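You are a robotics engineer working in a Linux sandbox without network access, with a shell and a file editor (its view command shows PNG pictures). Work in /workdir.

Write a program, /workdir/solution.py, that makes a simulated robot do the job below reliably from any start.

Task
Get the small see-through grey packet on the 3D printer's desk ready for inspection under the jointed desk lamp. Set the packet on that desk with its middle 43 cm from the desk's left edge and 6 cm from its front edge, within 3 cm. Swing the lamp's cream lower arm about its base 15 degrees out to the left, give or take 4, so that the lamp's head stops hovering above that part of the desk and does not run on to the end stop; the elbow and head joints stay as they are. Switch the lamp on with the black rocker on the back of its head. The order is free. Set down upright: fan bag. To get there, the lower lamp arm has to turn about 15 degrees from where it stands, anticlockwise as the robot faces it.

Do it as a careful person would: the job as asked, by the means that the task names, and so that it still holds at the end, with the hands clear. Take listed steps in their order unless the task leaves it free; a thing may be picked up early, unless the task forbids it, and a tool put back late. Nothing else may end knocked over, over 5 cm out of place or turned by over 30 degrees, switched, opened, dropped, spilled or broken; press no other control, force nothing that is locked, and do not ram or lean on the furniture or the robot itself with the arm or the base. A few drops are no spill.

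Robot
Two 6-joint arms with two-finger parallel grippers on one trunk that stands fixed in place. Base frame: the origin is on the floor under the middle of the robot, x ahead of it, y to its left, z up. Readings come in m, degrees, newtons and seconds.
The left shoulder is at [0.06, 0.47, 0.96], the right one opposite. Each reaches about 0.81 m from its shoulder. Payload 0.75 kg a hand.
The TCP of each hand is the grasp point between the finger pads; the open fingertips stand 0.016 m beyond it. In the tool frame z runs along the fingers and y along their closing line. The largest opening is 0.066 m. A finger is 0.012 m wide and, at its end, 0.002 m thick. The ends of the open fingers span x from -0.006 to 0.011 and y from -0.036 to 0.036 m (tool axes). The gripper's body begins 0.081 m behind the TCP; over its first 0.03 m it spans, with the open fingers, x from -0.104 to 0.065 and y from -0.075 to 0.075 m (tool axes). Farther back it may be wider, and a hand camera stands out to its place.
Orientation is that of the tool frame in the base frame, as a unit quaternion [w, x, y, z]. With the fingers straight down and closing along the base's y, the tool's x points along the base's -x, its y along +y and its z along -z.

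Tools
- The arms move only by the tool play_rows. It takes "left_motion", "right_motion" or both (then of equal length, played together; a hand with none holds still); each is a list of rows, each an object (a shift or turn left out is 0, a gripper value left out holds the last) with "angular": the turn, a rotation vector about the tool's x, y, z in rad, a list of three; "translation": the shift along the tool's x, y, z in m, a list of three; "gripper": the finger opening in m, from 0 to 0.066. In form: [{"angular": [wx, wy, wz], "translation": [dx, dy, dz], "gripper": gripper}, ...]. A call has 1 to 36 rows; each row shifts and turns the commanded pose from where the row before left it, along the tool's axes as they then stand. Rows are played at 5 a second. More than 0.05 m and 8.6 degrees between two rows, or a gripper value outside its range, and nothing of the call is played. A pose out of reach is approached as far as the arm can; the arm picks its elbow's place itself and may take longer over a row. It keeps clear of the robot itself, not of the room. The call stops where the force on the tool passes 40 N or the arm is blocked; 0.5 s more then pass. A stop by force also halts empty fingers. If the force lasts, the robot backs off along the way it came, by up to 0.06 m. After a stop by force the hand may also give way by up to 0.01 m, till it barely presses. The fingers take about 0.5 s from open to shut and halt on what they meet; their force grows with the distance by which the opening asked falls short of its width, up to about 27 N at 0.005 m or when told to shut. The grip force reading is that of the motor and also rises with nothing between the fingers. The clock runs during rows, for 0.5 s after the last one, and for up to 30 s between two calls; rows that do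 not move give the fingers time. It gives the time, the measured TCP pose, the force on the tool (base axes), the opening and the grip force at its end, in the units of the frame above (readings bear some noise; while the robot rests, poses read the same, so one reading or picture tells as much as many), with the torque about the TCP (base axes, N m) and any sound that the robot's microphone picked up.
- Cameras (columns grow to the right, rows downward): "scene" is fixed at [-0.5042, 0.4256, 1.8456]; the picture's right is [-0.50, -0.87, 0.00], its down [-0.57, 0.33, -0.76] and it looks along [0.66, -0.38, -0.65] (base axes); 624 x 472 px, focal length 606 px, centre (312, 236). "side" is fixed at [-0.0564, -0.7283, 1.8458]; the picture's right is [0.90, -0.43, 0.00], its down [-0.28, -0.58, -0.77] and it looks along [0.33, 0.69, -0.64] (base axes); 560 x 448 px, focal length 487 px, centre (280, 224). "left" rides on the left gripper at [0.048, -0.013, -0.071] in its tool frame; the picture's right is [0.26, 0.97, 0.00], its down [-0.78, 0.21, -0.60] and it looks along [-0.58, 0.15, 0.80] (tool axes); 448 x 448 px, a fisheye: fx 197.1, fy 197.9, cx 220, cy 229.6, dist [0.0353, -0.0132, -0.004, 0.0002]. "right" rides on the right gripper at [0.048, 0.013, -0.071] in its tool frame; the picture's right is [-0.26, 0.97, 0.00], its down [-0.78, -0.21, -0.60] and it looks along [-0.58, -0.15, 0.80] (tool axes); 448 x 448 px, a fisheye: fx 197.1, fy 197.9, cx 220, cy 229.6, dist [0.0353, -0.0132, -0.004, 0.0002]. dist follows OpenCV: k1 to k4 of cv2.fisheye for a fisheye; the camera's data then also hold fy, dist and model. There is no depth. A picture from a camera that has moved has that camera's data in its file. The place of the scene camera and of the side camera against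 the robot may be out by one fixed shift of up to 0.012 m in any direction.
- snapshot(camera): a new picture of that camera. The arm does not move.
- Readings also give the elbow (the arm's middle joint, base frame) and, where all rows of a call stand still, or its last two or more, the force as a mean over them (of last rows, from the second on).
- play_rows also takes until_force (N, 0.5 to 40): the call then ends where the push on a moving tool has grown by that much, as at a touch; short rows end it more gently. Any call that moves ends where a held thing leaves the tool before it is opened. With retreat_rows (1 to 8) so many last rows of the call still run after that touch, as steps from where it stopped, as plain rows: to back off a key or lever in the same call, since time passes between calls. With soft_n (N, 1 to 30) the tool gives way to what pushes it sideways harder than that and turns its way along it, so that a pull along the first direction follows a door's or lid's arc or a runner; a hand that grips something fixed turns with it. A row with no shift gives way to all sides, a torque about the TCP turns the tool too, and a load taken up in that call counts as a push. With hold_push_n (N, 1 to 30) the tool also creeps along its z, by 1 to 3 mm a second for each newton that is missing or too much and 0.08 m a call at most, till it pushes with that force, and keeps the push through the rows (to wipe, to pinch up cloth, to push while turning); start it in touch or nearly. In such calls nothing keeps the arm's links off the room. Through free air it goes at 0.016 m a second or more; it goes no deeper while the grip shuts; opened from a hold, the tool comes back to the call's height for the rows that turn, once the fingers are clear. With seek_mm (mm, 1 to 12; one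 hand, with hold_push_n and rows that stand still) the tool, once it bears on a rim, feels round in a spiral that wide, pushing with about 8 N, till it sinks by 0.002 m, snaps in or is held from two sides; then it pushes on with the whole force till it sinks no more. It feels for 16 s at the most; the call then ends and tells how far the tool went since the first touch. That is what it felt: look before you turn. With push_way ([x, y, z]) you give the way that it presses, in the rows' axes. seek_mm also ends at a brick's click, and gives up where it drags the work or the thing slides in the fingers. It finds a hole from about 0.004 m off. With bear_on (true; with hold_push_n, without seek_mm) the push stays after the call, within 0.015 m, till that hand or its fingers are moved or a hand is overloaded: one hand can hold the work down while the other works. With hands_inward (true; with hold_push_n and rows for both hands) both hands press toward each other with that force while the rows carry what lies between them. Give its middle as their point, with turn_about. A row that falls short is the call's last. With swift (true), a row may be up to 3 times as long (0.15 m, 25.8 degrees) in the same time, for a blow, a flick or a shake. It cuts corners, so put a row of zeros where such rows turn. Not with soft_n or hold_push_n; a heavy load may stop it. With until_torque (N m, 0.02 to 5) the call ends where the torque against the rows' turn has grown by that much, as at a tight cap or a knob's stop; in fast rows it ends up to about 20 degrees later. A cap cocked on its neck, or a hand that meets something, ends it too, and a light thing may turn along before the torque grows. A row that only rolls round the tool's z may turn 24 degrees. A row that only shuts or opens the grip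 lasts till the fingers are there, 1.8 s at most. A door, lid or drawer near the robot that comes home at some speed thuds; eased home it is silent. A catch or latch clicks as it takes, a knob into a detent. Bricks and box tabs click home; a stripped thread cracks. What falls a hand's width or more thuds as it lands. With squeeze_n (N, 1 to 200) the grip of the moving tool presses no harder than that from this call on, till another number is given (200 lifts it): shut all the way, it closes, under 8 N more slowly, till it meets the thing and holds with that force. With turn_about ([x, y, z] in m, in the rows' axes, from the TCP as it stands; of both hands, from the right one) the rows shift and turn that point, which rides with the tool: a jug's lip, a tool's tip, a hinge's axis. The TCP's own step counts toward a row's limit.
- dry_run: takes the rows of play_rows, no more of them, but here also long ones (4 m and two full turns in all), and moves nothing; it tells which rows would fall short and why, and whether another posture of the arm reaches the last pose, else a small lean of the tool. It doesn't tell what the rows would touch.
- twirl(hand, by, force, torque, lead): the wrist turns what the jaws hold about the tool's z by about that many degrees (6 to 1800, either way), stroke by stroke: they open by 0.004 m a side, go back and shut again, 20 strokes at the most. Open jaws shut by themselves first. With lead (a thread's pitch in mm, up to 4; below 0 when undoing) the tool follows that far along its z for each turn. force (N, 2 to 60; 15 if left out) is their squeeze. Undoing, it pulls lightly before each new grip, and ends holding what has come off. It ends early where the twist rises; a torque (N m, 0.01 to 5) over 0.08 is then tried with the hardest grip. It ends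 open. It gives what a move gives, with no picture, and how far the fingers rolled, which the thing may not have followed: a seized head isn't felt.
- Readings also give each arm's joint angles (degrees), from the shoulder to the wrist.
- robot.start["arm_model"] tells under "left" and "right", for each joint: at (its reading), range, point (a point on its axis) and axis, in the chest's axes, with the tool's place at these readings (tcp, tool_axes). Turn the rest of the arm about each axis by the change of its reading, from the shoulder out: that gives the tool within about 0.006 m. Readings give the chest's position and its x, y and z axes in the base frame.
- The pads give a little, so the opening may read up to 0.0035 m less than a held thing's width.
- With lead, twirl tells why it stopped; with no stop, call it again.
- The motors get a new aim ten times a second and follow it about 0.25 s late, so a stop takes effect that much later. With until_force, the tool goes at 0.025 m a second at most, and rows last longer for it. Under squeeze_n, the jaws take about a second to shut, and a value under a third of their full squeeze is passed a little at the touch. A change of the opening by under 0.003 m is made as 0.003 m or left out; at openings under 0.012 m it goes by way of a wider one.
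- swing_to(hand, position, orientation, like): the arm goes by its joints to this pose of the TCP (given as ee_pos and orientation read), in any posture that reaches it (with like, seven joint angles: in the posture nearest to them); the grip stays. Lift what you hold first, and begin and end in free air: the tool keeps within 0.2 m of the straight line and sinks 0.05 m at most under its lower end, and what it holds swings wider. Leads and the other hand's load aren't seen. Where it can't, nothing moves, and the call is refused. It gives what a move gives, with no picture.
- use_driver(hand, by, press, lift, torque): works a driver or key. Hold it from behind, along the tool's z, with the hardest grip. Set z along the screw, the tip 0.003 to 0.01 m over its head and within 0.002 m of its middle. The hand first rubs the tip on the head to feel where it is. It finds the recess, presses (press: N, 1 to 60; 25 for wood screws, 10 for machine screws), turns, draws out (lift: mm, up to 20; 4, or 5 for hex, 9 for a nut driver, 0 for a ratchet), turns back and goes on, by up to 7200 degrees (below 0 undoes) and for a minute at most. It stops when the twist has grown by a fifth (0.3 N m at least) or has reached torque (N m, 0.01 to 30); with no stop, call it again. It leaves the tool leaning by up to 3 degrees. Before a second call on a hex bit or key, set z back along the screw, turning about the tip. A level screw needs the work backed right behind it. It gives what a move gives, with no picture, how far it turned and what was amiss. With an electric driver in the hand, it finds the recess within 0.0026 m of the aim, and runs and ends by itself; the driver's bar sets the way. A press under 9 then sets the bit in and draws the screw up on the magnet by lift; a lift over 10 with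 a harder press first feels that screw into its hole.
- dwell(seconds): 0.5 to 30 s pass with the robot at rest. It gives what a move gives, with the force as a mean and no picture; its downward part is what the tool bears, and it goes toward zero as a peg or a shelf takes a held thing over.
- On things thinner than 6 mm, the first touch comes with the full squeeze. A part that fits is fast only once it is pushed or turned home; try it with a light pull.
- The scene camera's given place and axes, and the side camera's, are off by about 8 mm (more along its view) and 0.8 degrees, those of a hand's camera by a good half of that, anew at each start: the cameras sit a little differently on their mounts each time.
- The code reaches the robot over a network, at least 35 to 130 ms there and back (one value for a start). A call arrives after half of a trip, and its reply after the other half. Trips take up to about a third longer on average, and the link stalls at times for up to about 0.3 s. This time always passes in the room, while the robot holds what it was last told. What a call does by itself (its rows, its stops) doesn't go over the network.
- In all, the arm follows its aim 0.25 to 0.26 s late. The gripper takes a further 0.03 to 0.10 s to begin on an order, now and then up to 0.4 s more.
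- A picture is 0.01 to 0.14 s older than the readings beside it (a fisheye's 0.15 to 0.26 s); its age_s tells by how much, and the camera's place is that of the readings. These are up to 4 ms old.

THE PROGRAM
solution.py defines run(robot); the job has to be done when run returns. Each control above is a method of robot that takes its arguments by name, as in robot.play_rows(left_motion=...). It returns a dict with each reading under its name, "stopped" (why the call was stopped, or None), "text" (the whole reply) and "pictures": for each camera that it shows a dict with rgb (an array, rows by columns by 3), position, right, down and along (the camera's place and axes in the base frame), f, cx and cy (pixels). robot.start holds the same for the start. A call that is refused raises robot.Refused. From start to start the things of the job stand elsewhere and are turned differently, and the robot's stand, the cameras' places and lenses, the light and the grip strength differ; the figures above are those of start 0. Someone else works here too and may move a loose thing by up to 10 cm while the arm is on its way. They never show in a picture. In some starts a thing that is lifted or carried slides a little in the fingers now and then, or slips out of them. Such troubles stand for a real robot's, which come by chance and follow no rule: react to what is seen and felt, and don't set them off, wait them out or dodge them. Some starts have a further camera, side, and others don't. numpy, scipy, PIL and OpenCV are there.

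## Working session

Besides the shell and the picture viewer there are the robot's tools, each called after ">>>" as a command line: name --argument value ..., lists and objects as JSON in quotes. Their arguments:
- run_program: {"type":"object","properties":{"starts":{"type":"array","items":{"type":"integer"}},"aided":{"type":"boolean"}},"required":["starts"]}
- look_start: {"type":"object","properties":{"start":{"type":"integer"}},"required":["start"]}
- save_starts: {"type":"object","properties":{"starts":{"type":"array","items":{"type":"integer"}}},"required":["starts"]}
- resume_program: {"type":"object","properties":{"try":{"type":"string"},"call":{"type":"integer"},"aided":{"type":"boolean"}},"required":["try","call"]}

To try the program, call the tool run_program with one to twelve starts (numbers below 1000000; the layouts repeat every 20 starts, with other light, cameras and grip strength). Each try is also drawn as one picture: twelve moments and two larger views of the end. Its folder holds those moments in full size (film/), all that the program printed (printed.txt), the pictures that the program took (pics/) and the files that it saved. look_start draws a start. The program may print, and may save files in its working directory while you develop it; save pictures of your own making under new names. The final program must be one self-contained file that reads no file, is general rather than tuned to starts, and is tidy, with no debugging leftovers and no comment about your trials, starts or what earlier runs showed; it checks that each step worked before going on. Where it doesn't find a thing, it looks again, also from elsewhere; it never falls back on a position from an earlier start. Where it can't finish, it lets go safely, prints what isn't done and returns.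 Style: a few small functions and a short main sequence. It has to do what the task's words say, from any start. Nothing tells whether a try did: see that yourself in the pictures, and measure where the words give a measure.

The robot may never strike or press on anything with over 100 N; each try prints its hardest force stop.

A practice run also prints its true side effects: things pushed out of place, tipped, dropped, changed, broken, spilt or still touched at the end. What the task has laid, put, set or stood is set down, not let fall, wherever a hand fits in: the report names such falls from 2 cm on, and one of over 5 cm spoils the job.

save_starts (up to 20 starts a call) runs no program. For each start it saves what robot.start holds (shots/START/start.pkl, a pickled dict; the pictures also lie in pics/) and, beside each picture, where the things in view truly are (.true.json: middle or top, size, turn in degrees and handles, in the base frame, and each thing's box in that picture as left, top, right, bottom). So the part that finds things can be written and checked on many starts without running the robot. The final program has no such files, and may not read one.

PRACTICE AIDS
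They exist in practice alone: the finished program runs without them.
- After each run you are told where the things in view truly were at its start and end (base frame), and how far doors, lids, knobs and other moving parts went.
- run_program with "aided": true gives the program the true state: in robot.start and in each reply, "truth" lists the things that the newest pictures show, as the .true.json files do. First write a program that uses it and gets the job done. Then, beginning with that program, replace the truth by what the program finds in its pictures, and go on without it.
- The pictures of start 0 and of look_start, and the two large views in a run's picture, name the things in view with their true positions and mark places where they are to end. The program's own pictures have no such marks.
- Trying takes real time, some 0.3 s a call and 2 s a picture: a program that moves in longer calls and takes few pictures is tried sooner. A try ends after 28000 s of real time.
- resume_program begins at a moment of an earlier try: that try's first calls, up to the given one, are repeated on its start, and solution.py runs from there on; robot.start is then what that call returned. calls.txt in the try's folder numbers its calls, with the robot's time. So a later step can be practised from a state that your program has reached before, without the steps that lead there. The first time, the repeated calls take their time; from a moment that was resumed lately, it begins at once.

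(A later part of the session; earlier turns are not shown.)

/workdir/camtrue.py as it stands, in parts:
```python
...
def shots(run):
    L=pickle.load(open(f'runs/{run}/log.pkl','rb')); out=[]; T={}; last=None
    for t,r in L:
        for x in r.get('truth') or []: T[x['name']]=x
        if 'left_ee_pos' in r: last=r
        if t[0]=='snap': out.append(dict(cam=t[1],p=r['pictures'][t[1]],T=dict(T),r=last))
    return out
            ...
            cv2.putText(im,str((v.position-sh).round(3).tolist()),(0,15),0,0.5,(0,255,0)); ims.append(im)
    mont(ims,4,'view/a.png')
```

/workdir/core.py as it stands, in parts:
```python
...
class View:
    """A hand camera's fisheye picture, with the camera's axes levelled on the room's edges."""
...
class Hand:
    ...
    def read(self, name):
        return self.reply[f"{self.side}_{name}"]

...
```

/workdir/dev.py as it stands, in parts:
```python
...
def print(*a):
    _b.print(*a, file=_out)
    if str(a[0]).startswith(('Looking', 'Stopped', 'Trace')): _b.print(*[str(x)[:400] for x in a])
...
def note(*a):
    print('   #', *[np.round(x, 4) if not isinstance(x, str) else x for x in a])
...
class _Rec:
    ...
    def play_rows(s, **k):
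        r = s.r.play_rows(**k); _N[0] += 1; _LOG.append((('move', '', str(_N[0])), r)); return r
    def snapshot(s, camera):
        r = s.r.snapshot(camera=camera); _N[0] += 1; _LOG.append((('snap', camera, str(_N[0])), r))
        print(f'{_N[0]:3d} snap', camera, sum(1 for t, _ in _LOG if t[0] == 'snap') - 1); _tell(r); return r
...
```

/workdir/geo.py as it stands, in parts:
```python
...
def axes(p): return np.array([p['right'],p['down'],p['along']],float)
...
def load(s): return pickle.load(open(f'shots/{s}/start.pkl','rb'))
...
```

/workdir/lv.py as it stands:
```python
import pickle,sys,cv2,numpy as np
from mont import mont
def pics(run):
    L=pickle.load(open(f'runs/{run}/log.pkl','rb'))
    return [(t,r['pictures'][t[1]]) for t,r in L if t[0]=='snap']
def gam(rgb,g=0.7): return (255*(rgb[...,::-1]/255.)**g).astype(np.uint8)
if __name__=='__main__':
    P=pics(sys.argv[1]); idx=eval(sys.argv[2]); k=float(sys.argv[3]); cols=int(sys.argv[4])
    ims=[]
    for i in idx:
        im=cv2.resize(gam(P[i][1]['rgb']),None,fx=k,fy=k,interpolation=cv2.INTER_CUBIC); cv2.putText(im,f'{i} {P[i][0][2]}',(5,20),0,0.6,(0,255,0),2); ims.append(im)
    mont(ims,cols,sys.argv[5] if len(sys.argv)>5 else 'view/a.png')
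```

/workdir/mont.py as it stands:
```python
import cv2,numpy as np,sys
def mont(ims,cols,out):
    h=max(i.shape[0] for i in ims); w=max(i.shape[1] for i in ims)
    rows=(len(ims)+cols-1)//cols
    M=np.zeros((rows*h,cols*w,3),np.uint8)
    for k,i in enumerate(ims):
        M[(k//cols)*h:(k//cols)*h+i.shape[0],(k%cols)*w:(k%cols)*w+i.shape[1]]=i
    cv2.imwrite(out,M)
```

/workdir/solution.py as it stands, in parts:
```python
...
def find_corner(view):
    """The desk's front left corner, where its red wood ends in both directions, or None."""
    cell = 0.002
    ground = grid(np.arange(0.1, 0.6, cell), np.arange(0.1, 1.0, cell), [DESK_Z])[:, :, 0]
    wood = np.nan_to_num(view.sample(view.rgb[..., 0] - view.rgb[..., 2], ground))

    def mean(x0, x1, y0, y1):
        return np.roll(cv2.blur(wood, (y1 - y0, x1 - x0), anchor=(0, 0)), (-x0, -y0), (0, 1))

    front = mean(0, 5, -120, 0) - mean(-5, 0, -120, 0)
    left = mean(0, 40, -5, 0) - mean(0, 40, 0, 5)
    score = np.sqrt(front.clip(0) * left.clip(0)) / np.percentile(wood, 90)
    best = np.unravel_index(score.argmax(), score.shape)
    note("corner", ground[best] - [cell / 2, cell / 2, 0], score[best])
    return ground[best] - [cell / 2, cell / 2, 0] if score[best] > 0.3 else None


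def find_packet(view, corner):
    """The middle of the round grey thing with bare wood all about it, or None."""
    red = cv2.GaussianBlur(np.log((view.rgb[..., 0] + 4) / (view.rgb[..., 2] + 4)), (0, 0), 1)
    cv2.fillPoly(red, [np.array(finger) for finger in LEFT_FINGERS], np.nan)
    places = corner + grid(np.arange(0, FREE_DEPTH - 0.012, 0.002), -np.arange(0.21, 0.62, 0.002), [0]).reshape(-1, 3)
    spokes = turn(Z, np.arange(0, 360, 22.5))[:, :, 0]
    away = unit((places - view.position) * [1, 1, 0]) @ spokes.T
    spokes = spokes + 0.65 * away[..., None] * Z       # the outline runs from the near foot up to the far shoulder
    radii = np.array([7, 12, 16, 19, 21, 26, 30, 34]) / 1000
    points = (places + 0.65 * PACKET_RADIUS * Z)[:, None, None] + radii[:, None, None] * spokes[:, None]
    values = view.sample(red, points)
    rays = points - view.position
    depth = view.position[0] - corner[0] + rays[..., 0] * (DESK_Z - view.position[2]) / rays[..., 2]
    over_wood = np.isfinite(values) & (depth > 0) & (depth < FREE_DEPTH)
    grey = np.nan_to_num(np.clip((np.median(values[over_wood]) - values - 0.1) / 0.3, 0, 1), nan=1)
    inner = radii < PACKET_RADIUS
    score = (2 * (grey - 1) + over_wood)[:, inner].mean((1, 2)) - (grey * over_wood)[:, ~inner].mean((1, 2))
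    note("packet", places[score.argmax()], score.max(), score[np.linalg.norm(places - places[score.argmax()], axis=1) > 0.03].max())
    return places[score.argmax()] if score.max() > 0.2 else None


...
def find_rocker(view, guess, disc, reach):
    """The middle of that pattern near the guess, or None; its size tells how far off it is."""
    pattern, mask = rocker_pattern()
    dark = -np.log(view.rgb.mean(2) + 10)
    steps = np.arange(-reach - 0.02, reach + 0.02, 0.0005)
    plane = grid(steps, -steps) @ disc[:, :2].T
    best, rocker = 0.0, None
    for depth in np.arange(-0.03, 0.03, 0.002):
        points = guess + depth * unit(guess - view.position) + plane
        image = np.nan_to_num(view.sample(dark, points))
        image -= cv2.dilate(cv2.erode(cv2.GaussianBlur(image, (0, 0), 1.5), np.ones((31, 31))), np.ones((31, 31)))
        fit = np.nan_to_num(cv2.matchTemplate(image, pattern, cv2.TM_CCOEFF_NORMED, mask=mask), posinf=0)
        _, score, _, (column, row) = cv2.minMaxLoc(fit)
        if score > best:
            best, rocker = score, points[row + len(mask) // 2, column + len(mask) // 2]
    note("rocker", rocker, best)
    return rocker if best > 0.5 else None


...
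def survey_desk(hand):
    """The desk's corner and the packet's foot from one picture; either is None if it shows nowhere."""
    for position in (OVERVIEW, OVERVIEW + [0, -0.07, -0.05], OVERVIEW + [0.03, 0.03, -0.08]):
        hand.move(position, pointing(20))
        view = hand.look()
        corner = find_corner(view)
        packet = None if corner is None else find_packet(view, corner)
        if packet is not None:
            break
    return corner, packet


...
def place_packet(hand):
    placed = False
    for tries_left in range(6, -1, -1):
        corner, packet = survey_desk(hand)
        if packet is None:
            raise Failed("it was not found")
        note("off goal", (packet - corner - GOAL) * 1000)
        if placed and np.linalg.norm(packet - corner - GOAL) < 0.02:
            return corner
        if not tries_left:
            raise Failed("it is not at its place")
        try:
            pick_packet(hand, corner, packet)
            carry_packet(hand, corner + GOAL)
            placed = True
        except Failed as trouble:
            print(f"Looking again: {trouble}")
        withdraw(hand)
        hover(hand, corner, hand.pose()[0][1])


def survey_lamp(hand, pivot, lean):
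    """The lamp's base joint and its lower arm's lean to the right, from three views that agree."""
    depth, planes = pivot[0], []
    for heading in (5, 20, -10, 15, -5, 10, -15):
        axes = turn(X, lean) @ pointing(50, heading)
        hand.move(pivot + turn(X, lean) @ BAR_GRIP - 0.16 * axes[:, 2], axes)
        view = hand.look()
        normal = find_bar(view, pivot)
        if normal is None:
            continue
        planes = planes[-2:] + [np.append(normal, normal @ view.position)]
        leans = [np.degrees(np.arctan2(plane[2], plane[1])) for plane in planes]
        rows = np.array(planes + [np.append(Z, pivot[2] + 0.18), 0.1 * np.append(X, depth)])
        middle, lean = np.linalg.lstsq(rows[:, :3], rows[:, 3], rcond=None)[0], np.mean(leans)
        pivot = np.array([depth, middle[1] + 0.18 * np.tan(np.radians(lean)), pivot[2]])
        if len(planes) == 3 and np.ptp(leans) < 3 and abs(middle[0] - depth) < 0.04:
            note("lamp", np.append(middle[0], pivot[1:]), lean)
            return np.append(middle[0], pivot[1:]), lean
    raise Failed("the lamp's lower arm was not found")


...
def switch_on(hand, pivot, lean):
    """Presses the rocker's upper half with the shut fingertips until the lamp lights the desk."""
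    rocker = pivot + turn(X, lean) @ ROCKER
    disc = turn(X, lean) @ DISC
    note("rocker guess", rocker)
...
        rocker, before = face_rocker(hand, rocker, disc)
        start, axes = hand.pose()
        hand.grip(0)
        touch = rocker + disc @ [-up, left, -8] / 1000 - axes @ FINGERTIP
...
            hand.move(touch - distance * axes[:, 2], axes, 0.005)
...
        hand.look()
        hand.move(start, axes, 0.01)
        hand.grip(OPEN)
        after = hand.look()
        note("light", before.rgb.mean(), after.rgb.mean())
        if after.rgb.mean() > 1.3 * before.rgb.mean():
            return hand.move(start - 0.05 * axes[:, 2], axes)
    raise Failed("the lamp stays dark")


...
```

```bash
cd /workdir; cat > sm2.py <<'E'
import sys,glob,re,ast,numpy as np
np.set_printoptions(precision=1,suppress=True)
for d in sorted(sum([glob.glob(f'runs/{a}*') for a in sys.argv[1:]],[])):
    L=open(d+'/trace.txt').read().split('\n'); T=[]; g=None; ws=[]; bag=None; rel=''; held=False; Fz=[]
    for l in L:
        m=re.search(r'fan bag (\[\[.*?\], .*?\])',l)
        if m: bag=ast.literal_eval(m.group(1)); T.append(bag)
        if ' l grip (0, 12)' in l:
            p=np.array(re.search(r'\[(.*?)\]',l).group(1).split(),float); g=(p-bag[0])*1000; held=True; ws.append(l.split(')')[1].split()[0]); n0=len(T)
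        elif held and ' l to ' in l: ws.append(re.search(r' w (\S+)',l).group(1))
        elif held and 'l grip (0.066' in l: held=False; rel=f'release z {bag[0][2]} tilt {bag[1]}'
    print(d[5:],'tcp-bag',g,'zs',[round((t[0][2]-0.773)*1000) for t in T[n0:]],'tilt',[t[1] for t in T[n0:]],'w',ws[0],ws[-1])
E
python3 sm2.py 006 007 008;  sed -n '/rocker guess/,$p' runs/008_start34/trace.txt | cut -c1-150 | grep -v "snap\|skew" | sed -n '7,15p;24,30p'
```

```text
006_start10 tcp-bag [-11.7   1.7  -2.7] zs [0, 4, 12, 20, 11, 4, 2, 0] tilt [0, 1, 0, 2, 0, 1, 1, 0] w 0.0396 0.038
006_start17 tcp-bag [1.4 0.2 0.9] zs [0, 2, 6, 7, 11, 3, 3, 0] tilt [0, 7, 14, 14, 13, 13, 10, 0] w 0.0452 0.0398
006_start3 tcp-bag [ 0.6 -2.8 -0.5] zs [0, 4, 13, 20, 12, 5, 1, 0] tilt [0, 1, 1, 2, 1, 0, 1, 0] w 0.0394 0.0385
006_start6 tcp-bag [-7.3 -7.9 -2.3] zs [0, 6, 13, 10, 8, 3, 2, 0, 0] tilt [1, 1, 0, 39, 28, 13, 8, 0, 0] w 0.038 0.0364
007_start1 tcp-bag [-11.5  -7.3  -0.8] zs [1, 3, 14, 17, 17, 6, 1, 0] tilt [2, 0, 1, 2, 2, 2, 1, 0] w 0.0409 0.0395
007_start4 tcp-bag [-2.   3.7  0. ] zs [0, 3, 12, 23, 12, 5, 2, 0] tilt [0, 1, 0, 2, 1, 1, 1, 0] w 0.0374 0.037
007_start5 tcp-bag [-4.2  2.2 -1.7] zs [0, 3, 13, 13, 20, 6, 1, 0] tilt [1, 2, 0, 0, 1, 1, 0, 0] w 0.0407 0.0406
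007_start7 tcp-bag [10.9  6.1 -0.5] zs [0, 3, 13, 20, 15, 5, 2, 0] tilt [0, 1, 1, 2, 1, 1, 1, 0] w 0.0455 0.0445
007_start8 tcp-bag [-7.  10.2 -2.8] zs [0, 3, 12, 20, 14, 4, 1, 0] tilt [0, 1, 1, 2, 1, 0, 1, 0] w 0.0418 0.0407
007_start9 tcp-bag [ 0.3 -1.5  0. ] zs [0, 3, 11, 21, 12, 4, 2, 0] tilt [0, 1, 1, 2, 1, 0, 1, 0] w 0.0463 0.0458
008_start22 tcp-bag [-6.  -2.3 -1.2] zs [0, 2, 14, 13, 22, 5, 0, 0] tilt [1, 1, 1, 0, 2, 1, 0, 0] w 0.0463 0.0446
008_start32 tcp-bag [-0.4  6.1 -0.2] zs [0, 4, 14, 20, 13, 6, 2, 0] tilt [1, 1, 1, 3, 1, 1, 2, 0] w 0.038 0.0378
008_start33 tcp-bag [-0.1  3.1 -1.2] zs [0, 1, 14, 14, 14, 13, 1, 0] tilt [0, 2, 1, 1, 1, 2, 1, 0] w 0.0449 0.0442
008_start34 tcp-bag [-7.9  1.5 -1.5] zs [0, 3, 12, 15, 15, 4, 0, 0] tilt [1, 1, 0, 0, 1, 0, 1, 0] w 0.0408 0.0396
008_start35 tcp-bag [ 0.3  0.9 -1.2] zs [0, 4, 14, 19, 12, 6, 0, 0] tilt [1, 2, 0, 0, 0, 0, 1, 0] w 0.0396 0.039
008_start36 tcp-bag [-2.8 -1.1 -2.4] zs [0, 4, 12, 5, 6, 1, 0, 0] tilt [0, 1, 0, 10, 10, 4, 1, 0] w 0.0413 0.0368
008_start38 tcp-bag [ 1.   6.  -1.6] zs [0, 1, 15, 14, 15, 8, 1, 0] tilt [0, 1, 1, 1, 1, 1, 1, 0] w 0.046 0.0458
008_start39 tcp-bag [ 4.2  4.7 -2.3] zs [0, 4, 12, 22, 12, 4, 1, 0] tilt [0, 1, 0, 1, 1, 1, 0, 0] w 0.0403 0.0399
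   # rocker [0.2434 0.2633 1.1887] 0.8816
 81 l grip (0,) 0.0 24.0 [0.1984 0.2749 1.2246]  
 82 l to [0.213 0.273 1.227] err [ 0.7  1.8 -2.4] rot 0.3 q [ 90 -34 103 -50  92  84] F [-4.  4. -8.] w 0.0 t 108.9  
 83 l to [0.221 0.272 1.22 ] err [-0.3 -0.2  4.6] rot 1.2 q [ 87 -34 103 -49  90  83] F [-4. -1.  7.] w 0.0 t 110.3  
 84 l to [0.227 0.27  1.215] err [-0.7  0.5  1. ] rot 0.3 q [ 85 -34 105 -48  88  83] F [0. 1. 4.] w 0.0 t 111.9  
 85 l to [0.245 0.267 1.201] err [-13.6   4.3  10.7] rot 0.3 q [ 84 -34 106 -48  86  82] F [ 1.  5. -8.] w 0.0 t 113.8 stopped in row 7 (left hand): t
      TRUTH desk lamp switch [[0.247, 0.262, 1.189], -10.9]
      TRUTH desk lamp switch [[0.247, 0.262, 1.189], -11.1]
 87 l to [0.199 0.274 1.226] err [-1.  -0.4 -1.5] rot 0.7 q [ 95 -34 103 -51  97  87] F [  3.   6. -12.] w 0.0 t 115.7  
   # rocker [0.243  0.2628 1.188 ] 0.8536
 96 l grip (0,) 0.0 23.7 [0.1984 0.273  1.2242]  
 97 l to [0.214 0.273 1.227] err [-0.  -0.1 -3.1] rot 0.6 q [ 89 -34 103 -50  92  83] F [-4. -3. -2.] w 0.0 t 126.7  
 98 l to [0.221 0.272 1.221] err [-0.1 -0.   3.2] rot 0.6 q [ 87 -34 103 -49  90  83] F [-2. -9. 10.] w 0.0 t 128.0  
 99 l to [0.227 0.27  1.216] err [-0.3  0.7  0.8] rot 0.3 q [ 85 -34 105 -48  88  82] F [-3. -8.  9.] w 0.0 t 129.6  
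100 l to [0.245 0.266 1.201] err [-9.3  3.8  9.2] rot 0.5 q [ 81 -34 106 -46  84  81] F [ 4.  0. -0.] w 0.0 t 132.0 stopped in row 9 (left hand): the 
      TRUTH desk lamp switch [[0.247, 0.263, 1.186], 12.0]; desk lamp head [-0.5]; upper lamp arm [-8.5]
```

```bash
cd /workdir; for r in 006_start6 008_start36 006_start17; do sed -n '/l grip (0, 12)/,/l grip (0.066/p' runs/$r/trace.txt | sed 's/ q \[[^]]*\]//' | cut -c1-170; echo; done; python3 - <<'E'
import json,pickle
L=pickle.load(open('runs/006_start6/log.pkl','rb'))
for t,r in L:
    for x in r.get('truth') or []:
        if x['name']=='fan bag' and x['tilt']>20: print(t,x, r.get('left_finger_force'),r['text'][-200:])
E
```

```text
 22 l grip (0, 12) 0.038 9.6 [0.3277 0.3301 0.7707]  
      TRUTH fan bag [[0.335, 0.337, 0.773], 1, 15.0]
 23 l to [0.328 0.33  0.783] err [-0.7  1.6 -6. ] rot 1.0 F [  2.  -4. -11.] w 0.0374 t 28.1  
      TRUTH fan bag [[0.334, 0.338, 0.779], 1, 15.0]
 24 l to [0.328 0.33  0.783] err [ 1.7 -1.1  0.9] rot 0.5 F [  6.  -9. -11.] w 0.0374 t 29.3  
      TRUTH fan bag [[0.337, 0.335, 0.786], 0, 15.0]
 25 l to [0.317 0.3   0.783] err [-1.1 -1.1  4.5] rot 0.7 F [-2.  6.  6.] w 0.0372 t 31.6  
      TRUTH fan bag [[0.329, 0.304, 0.783], 39, 19.0]
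 26 l to [0.307 0.269 0.783] err [2.  3.1 1.5] rot 0.2 F [-2. 11.  6.] w 0.0364 t 33.4  
      TRUTH fan bag [[0.32, 0.277, 0.781], 28, 15.0]
 27 l to [0.307 0.269 0.775] err [-0.7 -1.4  1.5] rot 0.1 F [-5. 10. 12.] w 0.0361 t 34.8  
      TRUTH fan bag [[0.313, 0.271, 0.776], 13, 11.0]
 28 l to [0.307 0.269 0.771] err [ 0.3 -1.8  1.6] rot 0.5 F [-6.  8. 15.] w 0.0364 t 36.0  
      TRUTH fan bag [[0.314, 0.271, 0.775], 8, 11.0]
 29 l grip (0.066,) 0.066 0.1 [0.3067 0.2681 0.77  ]  

 22 l grip (0, 12) 0.0413 11.7 [0.3842 0.3339 0.7706]  
      TRUTH fan bag [[0.388, 0.335, 0.773], 0, 82.0]
 23 l to [0.384 0.334 0.783] err [-2.  2. -8.] rot 1.2 F [  5.  -4. -12.] w 0.0412 t 28.0  
      TRUTH fan bag [[0.386, 0.337, 0.777], 1, 82.0]
 24 l to [0.384 0.334 0.783] err [ 0.3  0.3 -0.1] rot 0.3 F [  5.  -6. -11.] w 0.0412 t 29.3  
      TRUTH fan bag [[0.388, 0.335, 0.785], 0, 82.0]
 25 l to [0.372 0.302 0.783] err [-0.7  1.1  3.3] rot 0.2 F [-0.  4. -3.] w 0.0364 t 31.8  
      TRUTH fan bag [[0.374, 0.303, 0.778], 10, 91.0]
 26 l to [0.359 0.271 0.783] err [ 1.9 -2.3  4.8] rot 1.1 F [-4.  7.  4.] w 0.0364 t 33.8  
      TRUTH fan bag [[0.364, 0.268, 0.779], 10, 91.0]
 27 l to [0.359 0.271 0.775] err [ 2.7 -3.   6.1] rot 1.2 F [-6.  9. 14.] w 0.0358 t 35.7  
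      TRUTH fan bag [[0.363, 0.267, 0.774], 4, 93.0]
 28 l to [0.359 0.271 0.771] err [ 3.2 -3.1  5.5] rot 0.9 F [-6.  5. 18.] w 0.0368 t 37.6  
      TRUTH fan bag [[0.363, 0.268, 0.773], 1, 94.0]
 29 l grip (0.066,) 0.0657 0.2 [0.359  0.2704 0.7692]  

 31 l grip (0, 12) 0.0452 9.8 [0.3174 0.2902 0.7739]  
      TRUTH fan bag [[0.317, 0.289, 0.773], 0, 56.0]
 32 l to [0.317 0.29  0.786] err [-1.7  1.3 -7.5] rot 1.1 F [ 6. -6. -6.] w 0.0421 t 43.3  
      TRUTH fan bag [[0.316, 0.288, 0.775], 7, 57.0]
 33 l to [0.317 0.29  0.786] err [-0.9  1.9 -1.4] rot 0.5 F [  3.  -5. -10.] w 0.0394 t 44.9  
      TRUTH fan bag [[0.317, 0.287, 0.779], 14, 58.0]
 34 l to [0.313 0.282 0.786] err [-2.   2.1 -0.1] rot 0.4 F [-1.  6. -6.] w 0.0394 t 46.3  
      TRUTH fan bag [[0.312, 0.279, 0.78], 14, 57.0]
 35 l to [0.309 0.273 0.786] err [ 2.2 -2.2  4. ] rot 1.1 F [-3.  8.  2.] w 0.0394 t 47.7  
      TRUTH fan bag [[0.312, 0.266, 0.784], 13, 58.0]
 36 l to [0.309 0.273 0.778] err [ 2.  -0.8  4.3] rot 0.7 F [-6. 10. 13.] w 0.0394 t 49.1  
      TRUTH fan bag [[0.312, 0.268, 0.776], 13, 58.0]
 37 l to [0.309 0.273 0.774] err [ 1.7 -1.8  3.1] rot 0.8 F [-6.  7. 14.] w 0.0398 t 50.5  
      TRUTH fan bag [[0.313, 0.268, 0.776], 10, 56.0]
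 38 l grip (0.066,) 0.0659 0.0 [0.3085 0.2722 0.7725]  

('move', '', '25') {'name': 'fan bag', 'centre': [0.329, 0.304, 0.783], 'size': [0.044, 0.044, 0.046], 'yaw': 19.0, 'tilt': 39, 'foot_top_z': [0.747, 0.818]} 10.8 ht_elbow: [0.018, -0.47, 1.263]
left joints allow a turn about the tool's z of: [130.0, -20.0]
chest position: [0.0001, -0.0001, 0.9602]
chest axes: [[1.0, 0.0, 0.0], [0.0, 1.0, 0.0], [0.0, 0.0, 1.0]]
('move', '', '26') {'name': 'fan bag', 'centre': [0.32, 0.277, 0.781], 'size': [0.044, 0.044, 0.046], 'yaw': 15.0, 'tilt': 28, 'foot_top_z': [0.747, 0.815]} 10.7 ht_elbow: [0.018, -0.47, 1.263]
left joints allow a turn about the tool's z of: [120.0, -30.0]
chest position: [0.0001, -0.0001, 0.9602]
chest axes: [[1.0, 0.0, 0.0], [0.0, 1.0, 0.0], [0.0, 0.0, 1.0]]
```

```bash
cd /workdir; cat > t18.py <<'E'
from camtrue import *
import re
ims=[]
for run in ('007_start8','007_start5','008_start32','007_start7','007_start9','008_start33'):
    S=shots(run); L=open(f'runs/{run}/trace.txt').read().split('\n'); n=None; k=0
    for l in L:
        m=re.search(r'snap left (\d+)',l)
        if m: n=int(m.group(1))
        if '# packet' in l and S[n]['r']['left_ee_pos'][2]>1.0 and k<2:
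            k+=1; s=S[n]; v=View(s['p']); c=np.array(s['T']['fan bag']['centre']); l_=(c-v.position)@v.axes.T; o=np.hypot(*l_[:2]); u=(v.centre+v.focal*np.arctan2(o,l_[2])*l_[:2]/o).astype(int)
            im=cv2.resize(gam(s['p']['rgb'])[u[1]-30:u[1]+30,u[0]-30:u[0]+30],None,fx=5,fy=5,interpolation=cv2.INTER_CUBIC)
            cv2.putText(im,run[4:]+' '+l.split()[-2],(3,15),0,0.5,(0,255,0),1); ims.append(im)
mont(ims,6,'view/a.png')
E
python3 t18.py
```

```text
(no output)
```

View /workdir/view/a.png

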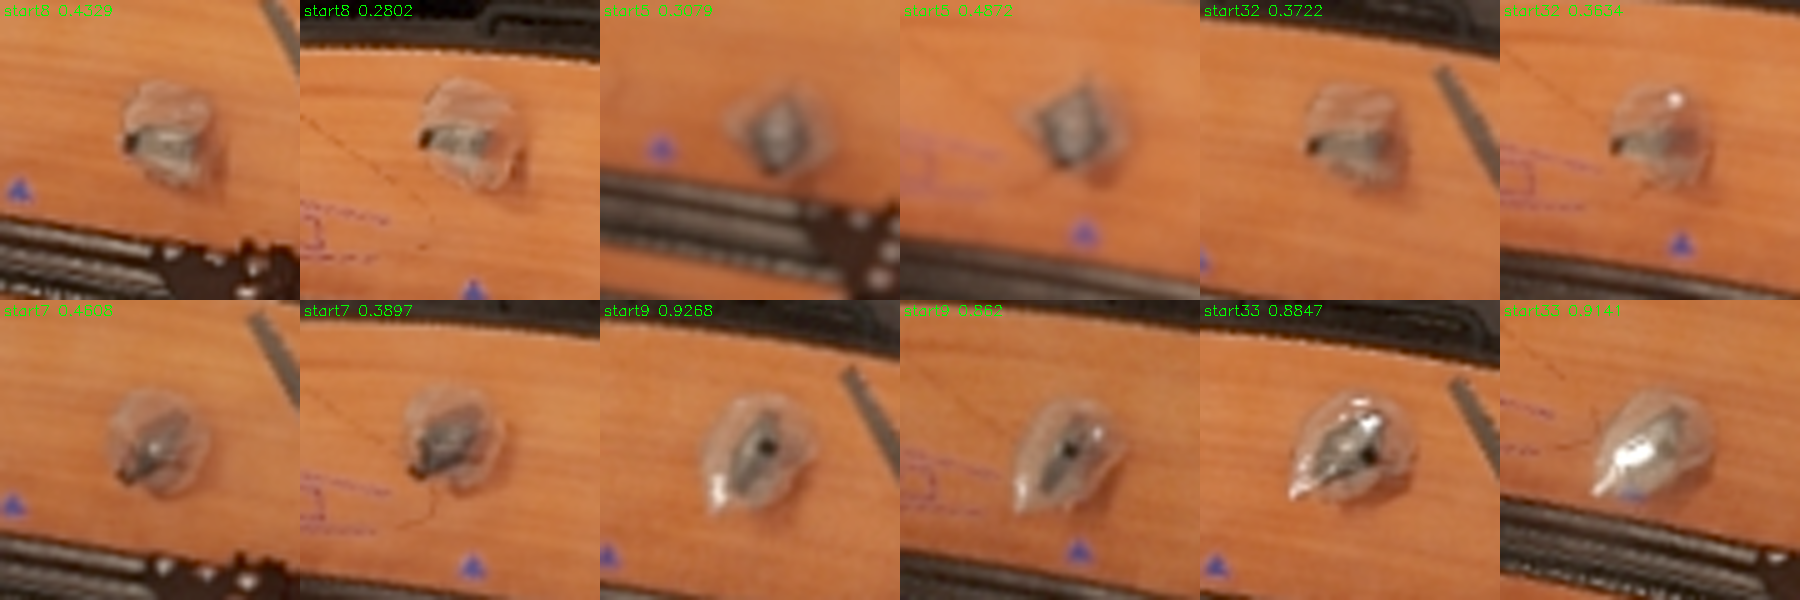

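```bash
cd /workdir; python3 - <<'E'
import glob,re
from camtrue import shots
a=[];b=[]
for d in sorted(glob.glob('runs/00[678]*')):
    L=open(d+'/trace.txt').read().split('\n')
    for i,l in enumerate(L):
        if '# packet' in l and '# corner' in L[i-1]: a.append(float(l.split()[-2])); b.append(float(l.split()[-1]))
print('overview true min',sorted(a)[:5],'second best max',sorted(b)[-5:])
E
cat > final.py <<'E'
"""Sets the packet on the printer's desk, swings the desk lamp over it and switches the lamp on.

The left hand moves the packet and presses the rocker; the right hand turns the lamp's arm.
Each thing is found with the camera of the hand that is to touch it. Metres and degrees.
"""
import contextlib

import cv2
import numpy as np
from scipy.spatial.transform import Rotation

X, Y, Z = np.eye(3)

GOAL = np.array([0.06, -0.43, 0])           # the packet's place, from the desk's front left corner
SWING = 15                                  # the lower lamp arm's turn to the left

DESK_Z = 0.75
FREE_DEPTH = 0.125                          # bare wood between the desk's front edge and the printer
PACKET_RADIUS = 0.023
GRASP_HEIGHT = 0.022
LAMP_END = np.array([0.05, -0.78, 0.052])   # from that corner: the end of the desk that bears the lamp
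BARS = np.array([0.014, -0.007, 0.23])      # from the lamp's base joint, z along its lower arm: the grip
HEAD = np.array([-0.103, 0.423, 0.297])     # in the same axes: the back of its head

OPEN = 0.066
OVERVIEW = np.array([0.22, 0.47, 1.10])     # the left hand's lookout; the right hand's lies opposite
FINGERTIPS = np.array([0.006, 0, 0.016])    # the end of the shut fingers, in tool axes
FINGER_OUTLINE = np.array([[16.7, 46.1, -14], [10.6, 33.5, 16], [1.9, 33, 16], [-6.6, 33, -30]]) / 1000
FINGER_PIXELS = [[(0, 165), (170, 160), (160, 215), (95, 448), (0, 448)],
                 [(270, 192), (448, 235), (448, 448), (295, 448)]]


class Failed(Exception):
    """A step could not be finished."""


def unit(vectors):
    return vectors / np.linalg.norm(vectors, axis=-1, keepdims=True)


def grid(*ranges):
    return np.stack(np.meshgrid(*ranges, indexing="ij"), -1)


def turn(axis, degrees):
    return Rotation.from_rotvec(np.multiply.outer(degrees, axis), degrees=True).as_matrix()


def pointing(tilt, heading=0):
    """Tool axes with the fingers tilted from straight down toward a heading, closing sideways."""
    return turn(Z, heading) @ turn(Y, 180 - tilt)


class View:
    """A hand camera's fisheye picture, with the camera's axes levelled on the room's edges."""

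    def __init__(self, picture):
        self.rgb = picture["rgb"].astype(np.float32)
        self.position = np.array(picture["position"])
        self.axes = np.array([picture[key] for key in ("right", "down", "along")])
        self.focal = np.array([picture["f"], picture["fy"]])
        self.centre = np.array([picture["cx"], picture["cy"]])
        self.dist = np.append(picture["dist"][::-1], 1.0)
        self.skew = self.find_skew()
        self.axes = self.axes @ self.skew.T

    def rays(self, pixels):
        flat = (pixels - self.centre) / self.focal
        angle = bent = np.linalg.norm(flat, axis=-1, keepdims=True)
        for _ in range(8):
            angle = bent / np.polyval(self.dist, angle ** 2)
        return np.concatenate([unit(flat) * np.sin(angle), np.cos(angle)], -1) @ self.axes

    def sample(self, image, points):
        """The image's values where these points of the room show; NaN outside the lens."""
        local = (points - self.position) @ self.axes.T
        off_axis = np.linalg.norm(local[..., :2], axis=-1, keepdims=True) + 1e-9
        angle = np.arctan2(off_axis, local[..., 2:])
        bent = angle * np.polyval(self.dist, angle ** 2)
        pixels = (self.centre + self.focal * bent * local[..., :2] / off_axis).astype(np.float32)
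        values = cv2.remap(image, pixels.reshape(len(pixels), -1, 2), None, cv2.INTER_LINEAR)
        return np.where(bent[..., 0] * self.focal[0] < 215, values.reshape(points.shape[:-1]), np.nan)

    def find_skew(self):
        """The turn that sets most straight edges in the picture parallel to the room's axes."""
        grey = (255 * (self.rgb.mean(2) / 255) ** 0.6).astype(np.uint8)
        grey = cv2.resize(grey, None, fx=2, fy=2, interpolation=cv2.INTER_CUBIC)
        ends = cv2.createLineSegmentDetector().detect(grey)[0].reshape(-1, 2, 2) / 2 - 0.25
        length = np.linalg.norm(ends[:, 0] - ends[:, 1], axis=1)
        inside = (np.linalg.norm(ends - self.centre, axis=2) < 212) & (ends[..., 1] < 395)
        keep = (length > 10) & inside.all(1)
        rays, length = self.rays(ends[keep]), length[keep]
        normals = unit(np.cross(rays[:, 0], rays[:, 1]))
        guesses = Rotation.from_rotvec(grid(*[range(-9, 10)] * 3).reshape(-1, 3), degrees=True).as_matrix()
        misses = np.abs(guesses @ normals.T).min(1)
        skew = guesses[(np.exp(-(misses / 0.018) ** 2) @ length).argmax()]
        spread = np.hypot(0.003, 0.3 / length)
        for _ in range(10):
            turned = normals @ skew.T
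            axis = np.eye(3)[np.abs(turned).argmin(1)]
            miss = (turned * axis).sum(1)
            weight = 1 / spread / (1 + (miss / spread / 2) ** 2)
            step = np.linalg.lstsq(np.cross(turned, axis) * weight[:, None], -miss * weight, rcond=None)[0]
            skew = Rotation.from_rotvec(step).as_matrix() @ skew
        return skew


class Hand:
    """One arm. Its poses are the readings, turned about its camera by the skew last seen."""

    def __init__(self, robot, side):
        self.robot, self.side, self.reply = robot, side, robot.start
        self.skew, self.mount = np.eye(3), np.zeros(3)
        self.home = OVERVIEW * [1, 1 if side == "left" else -1, 1]
        position, axes = self.reading()
        self.camera = (robot.start["pictures"][side]["position"] - position) @ axes

    def read(self, name):
        return self.reply[f"{self.side}_{name}"]

    def reading(self):
        return np.array(self.read("ee_pos")), Rotation.from_quat(np.roll(self.read("orientation"), -1)).as_matrix()

    def pose(self):
        position, axes = self.reading()
        return position + (axes - self.skew @ axes) @ self.camera, self.skew @ axes

    def play(self, rows, **options):
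        try:
            self.reply = self.robot.play_rows(**{f"{self.side}_motion": rows}, **options)
        except self.robot.Refused as refusal:
            raise Failed(f"a move was refused: {refusal}")
        if self.reply["stopped"] and "until_force" not in options:
            raise Failed(self.reply["stopped"])

    def move(self, position, axes, step=0.03, **options):
        """Goes straight from the measured pose to this one, so each move makes up for the lag of the last."""
        start, start_axes = self.reading()
        end_axes = self.skew.T @ axes
        shift = position + (axes - end_axes) @ self.camera - start
        swing = Rotation.from_matrix(start_axes.T @ end_axes).as_rotvec()
        count = int(min(33, max(np.linalg.norm(shift) / step, np.linalg.norm(swing) / 0.12))) + 1
        along = shift / count @ start_axes
        rows = [{"angular": list(swing / count),
                 "translation": list(along @ Rotation.from_rotvec(swing * k / count).as_matrix())}
                for k in range(count)]
        self.play(rows + [{"translation": [0, 0, 0]}] * 2, **options)

    def grip(self, opening, force=200):
        self.play([{"gripper": opening}] * 3, squeeze_n=force)
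        return self.read("gripper_width")

    def withdraw(self, distance):
        """Lets go and backs away along the fingers."""
        self.grip(OPEN)
        position, axes = self.pose()
        for part in (0.3, 1):
            self.move(position - part * distance * axes[:, 2], axes, 0.015)

    def park(self):
        self.move(self.home - 0.05 * X, pointing(20))

    def look(self):
        view = View(self.robot.snapshot(camera=self.side)["pictures"][self.side])
        view.position += self.reading()[1] @ self.mount
        self.skew = view.skew
        return view

    def calibrate(self):
        """Measures how far the camera sits off its given place; only the fingers stay dark in every view."""
        brightest = self.robot.start["pictures"][self.side]["rgb"].max(2)
        for tilt, heading in ((5, 30), (35, 20), (35, -20), (5, -30), (20, 0)):
            self.move(self.home, pointing(tilt, heading))
            view = self.look()
            brightest = np.maximum(brightest, view.rgb.max(2))
        self.mount = find_mount(view, brightest, *self.pose())
        self.camera += self.mount


def find_mount(view, image, position, axes):
    """The shift of the camera, in tool axes, that lays the open fingers' outline on the dark shapes."""
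    light = cv2.GaussianBlur(np.log(image + 10), (0, 0), 0.7)
    shifts = grid(*[np.linspace(-0.015, 0.015, 31)] * 3).reshape(-1, 3)
    score = 0
    for side in (1, -1):
        corners = position + FINGER_OUTLINE * [1, side, 1] @ axes.T
        edges = np.linspace(corners[:-1], corners[1:], 9)
        outward = side * 0.001 * unit(np.cross(edges - view.position, np.diff(corners, axis=0)))
        points = edges - (shifts @ axes.T)[:, None, None]
        contrast = view.sample(light, points + outward) - view.sample(light, points - outward)
        score += np.nan_to_num(contrast).clip(-0.5, 0.5).mean((1, 2))
    return shifts[score > score.max() - 0.05].mean(0) if score.max() > 0.6 else np.zeros(3)


def find_corner(view):
    """The desk's front left corner, where its red wood ends in both directions, or None."""
    cell = 0.002
    ground = grid(np.arange(0.1, 0.6, cell), np.arange(0.1, 1.0, cell), [DESK_Z])[:, :, 0]
    wood = np.nan_to_num(view.sample(view.rgb[..., 0] - view.rgb[..., 2], ground))

    def mean(x0, x1, y0, y1):
        return np.roll(cv2.blur(wood, (y1 - y0, x1 - x0), anchor=(0, 0)), (-x0, -y0), (0, 1))

    front = mean(0, 5, -120, 0) - mean(-5, 0, -120, 0)
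    left = mean(0, 40, -5, 0) - mean(0, 40, 0, 5)
    score = np.sqrt(front.clip(0) * left.clip(0)) / np.percentile(wood, 90)
    best = np.unravel_index(score.argmax(), score.shape)
    return ground[best] - [cell / 2, cell / 2, 0] if score.max() > 0.3 else None


def find_packet(view, corner, least_score):
    """The foot of the round grey thing with bare wood all about it, or None."""
    red = cv2.GaussianBlur(np.log((view.rgb[..., 0] + 4) / (view.rgb[..., 2] + 4)), (0, 0), 1)
    cv2.fillPoly(red, [np.array(finger) for finger in FINGER_PIXELS], np.nan)
    places = corner + grid(np.arange(0, FREE_DEPTH - 0.012, 0.002), -np.arange(0.21, 0.62, 0.002), [0]).reshape(-1, 3)
    spokes = turn(Z, np.arange(0, 360, 22.5))[:, :, 0]
    away = unit((places - view.position) * [1, 1, 0]) @ spokes.T
    spokes = spokes + 0.65 * away[..., None] * Z       # the outline runs from the near foot up to the far shoulder
    radii = np.array([7, 12, 16, 19, 21, 26, 30, 34]) / 1000
    points = (places + 0.65 * PACKET_RADIUS * Z)[:, None, None] + radii[:, None, None] * spokes[:, None]
    values = view.sample(red, points)
    rays = points - view.position
    depth = view.position[0] - corner[0] + rays[..., 0] * (DESK_Z - view.position[2]) / rays[..., 2]
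    over_wood = np.isfinite(values) & (depth > 0) & (depth < FREE_DEPTH)
    grey = np.nan_to_num(np.clip((np.median(values[over_wood]) - values - 0.1) / 0.3, 0, 1), nan=1)
    inner = radii < PACKET_RADIUS
    score = (2 * (grey - 1) + over_wood)[:, inner].mean((1, 2)) - (grey * over_wood)[:, ~inner].mean((1, 2))
    return places[score.argmax()] if score.max() > least_score else None


def find_bar(view, near):
    """Normal of the plane through the camera and the cream bar that rises near this point, or None."""
    light = cv2.GaussianBlur(np.log(view.rgb.min(2) + 10), (0, 0), 0.7)
    feet = near + np.outer(np.arange(-0.12, 0.12, 0.002), Y)[:, None]
    ways = turn(X, np.arange(0, 45, 0.5)) @ Z
    lines = feet[:, :, None] + ways[:, None] * np.linspace(0.05, 0.29, 17)[:, None]
    normals = unit(np.cross(ways, feet - view.position))
    right, right_in, left_in, left = (view.sample(light, lines + offset * normals[:, :, None])
                                      for offset in (-0.0095, -0.002, 0.002, 0.0095))
    contrast = 2 * np.minimum(right_in - right, left_in - left)
    bright = 2 * (np.minimum(right_in, left_in) - np.percentile(light, 99) + 0.8)
    score = np.nan_to_num(contrast.clip(0, 1) * bright.clip(0, 1)).mean(2)
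    return unit(normals[score > 0.9 * score.max()].mean(0)) if score.max() > 0.45 else None


def rocker_pattern():
    """The dark rocker and the nine slots round it, at 0.5 mm a pixel, and the part of it to compare."""
    down, right = np.moveaxis(grid(*[np.arange(-20, 20.5, 0.5)] * 2), -1, 0)
    radius, angle = np.hypot(down, right), np.degrees(np.arctan2(down, right))
    slots = (radius * np.radians(np.abs((angle + 20) % 40 - 20)) < 0.9) & (radius > 9) & (radius < 17)
    past_rim = np.maximum(np.abs(right) - 6.5, np.abs(down) - 11)
    pattern = cv2.GaussianBlur(np.float32(slots | (past_rim < 0)), (0, 0), 1.2)
    return pattern, np.float32((radius < 20) & (past_rim > -1.5))


def find_rocker(view, near, head, reach):
    """The middle of that pattern, on a face with the head's axes, or None; its size tells how far off it is."""
    pattern, mask = rocker_pattern()
    dark, window = -np.log(view.rgb.mean(2) + 10), np.ones((31, 31))
    steps = np.arange(-reach - 0.02, reach + 0.02, 0.0005)
    plane = grid(steps, -steps) @ head[:, :2].T
    best, rocker = 0.5, None
    for depth in np.arange(-0.03, 0.03, 0.002):
        points = near + depth * unit(near - view.position) + plane
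        image = np.nan_to_num(view.sample(dark, points))
        image -= cv2.dilate(cv2.erode(cv2.GaussianBlur(image, (0, 0), 1.5), window), window)
        fit = np.nan_to_num(cv2.matchTemplate(image, pattern, cv2.TM_CCOEFF_NORMED, mask=mask), posinf=0)
        _, score, _, (column, row) = cv2.minMaxLoc(fit)
        if score > best:
            best, rocker = score, points[row + len(mask) // 2, column + len(mask) // 2]
    return rocker


def survey_desk(hand):
    """The desk's corner and the packet's foot, from one picture that shows both."""
    for offset in ([0, 0, 0], [0, -0.07, -0.05], [0.03, 0.03, -0.08], [0, -0.05, -0.12]):
        hand.move(hand.home + offset, pointing(20))
        view = hand.look()
        corner = find_corner(view)
        packet = None if corner is None else find_packet(view, corner, 0.1)
        if packet is not None:
            return corner, packet
    raise Failed("the packet was not found on the desk")


def hover(hand, corner, y):
    hand.move(np.array([corner[0] + 0.01, y, DESK_Z + 0.19]), pointing(20, 12))


def pick_packet(hand, corner, packet):
    """Closes in on the packet, looking anew at each stage, and grips it."""
    tilt = np.clip(450 * (packet[0] - corner[0]), 15, 42)    # keeps the wrist off the printer's frame
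    axes = pointing(tilt, 12)
    hover(hand, corner, packet[1])
    for distance in (0.10, 0.06, 0.04):
        hand.move(packet + GRASP_HEIGHT * Z - distance * axes[:, 2], axes, 0.02)
        seen = find_packet(hand.look(), corner, 0.2)
        if seen is None or np.linalg.norm(seen - packet) > 0.025:
            raise Failed("the packet is no longer where it was")
        packet = seen
    for distance in (0.02, 0):
        hand.move(packet + GRASP_HEIGHT * Z - distance * axes[:, 2], axes, 0.01)
    if hand.grip(0, 12) < 0.03:
        raise Failed("the fingers did not get hold of the packet")


def carry_packet(hand, goal):
    """Carries the packet just clear of the desk and lowers it at the goal."""
    start, axes = hand.pose()
    end, lift = np.append(goal[:2], start[2]), 0.009 * Z
    for point in (start + lift, start + lift, (start + end) / 2 + lift, end + lift, end + lift / 3, end):
        hand.move(point, axes, 0.008)
        if hand.read("gripper_width") < 0.028:
            raise Failed("the packet is slipping")


def place_packet(hand):
    """Moves the packet until it is seen at its place; gives the desk's corner."""
    corner, packet = survey_desk(hand)
    for _ in range(6):
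        try:
            pick_packet(hand, corner, packet)
            carry_packet(hand, corner + GOAL)
            set_down = True
        except Failed as trouble:
            print(f"Looking again: {trouble}")
            set_down = False
        hand.withdraw(0.1)
        hover(hand, corner, hand.pose()[0][1])
        corner, packet = survey_desk(hand)
        if set_down and np.linalg.norm(packet - corner - GOAL) < 0.02:
            return corner
    raise Failed("the packet is not at its place")


def survey_lamp(hand, pivot, lean):
    """Refines a guess of the lamp's base joint and its lower arm's lean to the right, till three views agree."""
    depth, height, planes = pivot[0], 0.18, []
    for heading in (5, 20, -10, 15, -5, 10, -15):
        axes = turn(X, lean) @ pointing(50, heading)
        hand.move(pivot + turn(X, lean) @ BARS - 0.16 * axes[:, 2], axes)
        view = hand.look()
        normal = find_bar(view, pivot)
        if normal is None:
            continue
        planes = planes[-2:] + [np.append(normal, normal @ view.position)]
        leans = [np.degrees(np.arctan2(plane[2], plane[1])) for plane in planes]
        rows = np.array(planes + [np.append(Z, pivot[2] + height), 0.1 * np.append(X, depth)])
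        middle, lean = np.linalg.lstsq(rows[:, :3], rows[:, 3], rcond=None)[0], np.mean(leans)
        pivot = np.array([depth, middle[1] + height * np.tan(np.radians(lean)), pivot[2]])
        if len(planes) == 3 and np.ptp(leans) < 3 and abs(middle[0] - depth) < 0.04:
            return np.append(middle[0], pivot[1:]), lean
    raise Failed("the lamp's lower arm was not found")


def turn_arm(hand, pivot, lean, degrees):
    """Grips the lamp's lower arm and leads it round its base joint, to the left."""
    bars, axes = pivot + turn(X, lean) @ BARS, turn(X, lean) @ pointing(70)
    for distance in (0.11, 0.06):
        hand.move(bars - distance * axes[:, 2], axes, 0.02)
        hand.look()
    for distance in (0.03, 0):
        hand.move(bars - distance * axes[:, 2], axes, 0.02)
    if not 0.006 < hand.grip(0, 15) < 0.04:
        raise Failed("the fingers did not get hold of the lamp's arm")
    position, axes = hand.pose()
    for part in (0.2, 0.4, 0.6, 0.8, 1, 1):
        swing = turn(X, -part * degrees)
        hand.move(pivot + swing @ (position - pivot), swing @ axes, 0.005)


def swing_lamp(hand, corner):
    """Turns the lower arm until it is seen at its aim; gives its base joint and its lean."""
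    pivot, lean = survey_lamp(hand, corner + LAMP_END, 20)
    wanted = lean - SWING
    for _ in range(3):
        try:
            turn_arm(hand, pivot, lean, lean - wanted)
        except Failed as trouble:
            print(f"Looking again: {trouble}")
        hand.withdraw(0.12)
        pivot, lean = survey_lamp(hand, pivot, wanted)
        if abs(lean - wanted) < 2:
            return pivot, lean
    raise Failed(f"the lamp's lower arm stands {abs(lean - wanted):.0f} degrees from its aim")


def face_rocker(hand, guess, head, axes):
    """Closes in on the back of the lamp's head; gives the rocker's middle and the last view."""
    for aside in (0, 0.025, -0.025):
        rocker = guess + aside * axes[:, 1]
        for distance, reach in ((0.11, 0.05), (0.08, 0.02), (0.06, 0.02)):
            hand.move(rocker - axes @ [0.012, 0, distance], axes)
            view = hand.look()
            rocker = find_rocker(view, rocker, head, reach)
            if rocker is None:
                break
        else:
            return rocker, view
    raise Failed("the rocker was not found")


def switch_on(hand, pivot, lean):
    """Presses the rocker's raised upper half with the shut fingertips until the lamp lights the desk."""
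    rocker = pivot + turn(X, lean) @ HEAD
    head = turn(X, lean - 29) @ pointing(57)    # x runs down the rocker, z into the head
    axes = head @ turn(Y, 7)
    for up, left, force in ((5.5, 0, 7), (7, 0, 8), (5, 3, 9), (5, -3, 9), (3, 0, 10)):
        rocker, unlit = face_rocker(hand, rocker, head, axes)
        hand.grip(0)
        touch = rocker + head @ [-up, left, -8] / 1000 - axes @ FINGERTIPS
        for distance in (0.024, 0.014, 0.006):
            hand.move(touch - distance * axes[:, 2], axes, 0.005)
        hand.move(touch + 0.018 * axes[:, 2], axes, 0.002, until_force=force)
        hand.move(touch - 0.036 * axes[:, 2], axes, 0.01)
        hand.grip(OPEN)
        lit = hand.look().rgb.mean() > 1.3 * unlit.rgb.mean()
        hand.move(touch - 0.086 * axes[:, 2], axes)
        if lit:
            return
    raise Failed("the lamp stays dark")


def run(robot):
    left, right = Hand(robot, "left"), Hand(robot, "right")
    to_do = ["set the packet at its place", "swing the lamp's lower arm", "switch the lamp on", "park the hands"]
    try:
        left.calibrate()
        corner = place_packet(left)
        to_do.pop(0)
        left.park()
        right.calibrate()
        pivot, lean = swing_lamp(right, corner)
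        to_do.pop(0)
        right.park()
        switch_on(left, pivot, lean)
        to_do.pop(0)
        left.park()
    except Failed as trouble:
        print(f"Stopped: {trouble}. Not done: {', '.join(to_do)}.")
        for hand in (left, right):
            with contextlib.suppress(Failed):
                hand.withdraw(0.05)
E
cat > mkdev.py <<'E'
s=open('final.py').read()
def rep(a,b):
    global s
    assert s.count(a)==1,(a,s.count(a)); s=s.replace(a,b+a)
rep('    return shifts[score >','    note("mount", shifts[score.argmax()] * 1000, score.max())\n')
rep('    return ground[best] -','    note("corner", ground[best], score.max())\n')
rep('    return places[score.argmax()] if','    note("packet", places[score.argmax()], score.max(), score[np.linalg.norm(places - places[score.argmax()], axis=1) > 0.03].max())\n')
rep('    return unit(normals[score >','    _n = unit(normals[score > 0.9 * score.max()].mean(0)); note("bar", np.degrees(np.arctan2(_n[2], _n[1])), score.max(), score[normals @ _n < 0.99].max())\n')
rep('    return rocker\n','    note("rocker", rocker if rocker is not None else np.zeros(3), best)\n')
rep('            return corner, packet\n','            note("off goal", (packet - corner - GOAL) * 1000)\n')
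rep('            return np.append(middle[0]','            note("lamp", np.append(middle[0], pivot[1:]), lean)\n')
rep('    head = turn(X, lean - 29)','    note("rocker guess", rocker)\n')
s=s.replace('lit = hand.look().rgb.mean() > 1.3 * unlit.rgb.mean()','_m = hand.look().rgb.mean(); note("light", unlit.rgb.mean(), _m); lit = _m > 1.3 * unlit.rgb.mean()')
open('solution.py','w').write(s+open('dev.py').read())
E
python3 mkdev.py; awk 'length>120' final.py; python3 -m pyflakes final.py 2>&1 | head -3; wc -l final.py
```

```text
overview true min [0.2802, 0.3079, 0.3311, 0.3634, 0.3722] second best max [0.0, 0.0, 0.007, 0.0238, 0.0322]
python3.13: No module named pyflakes
443 final.py
```

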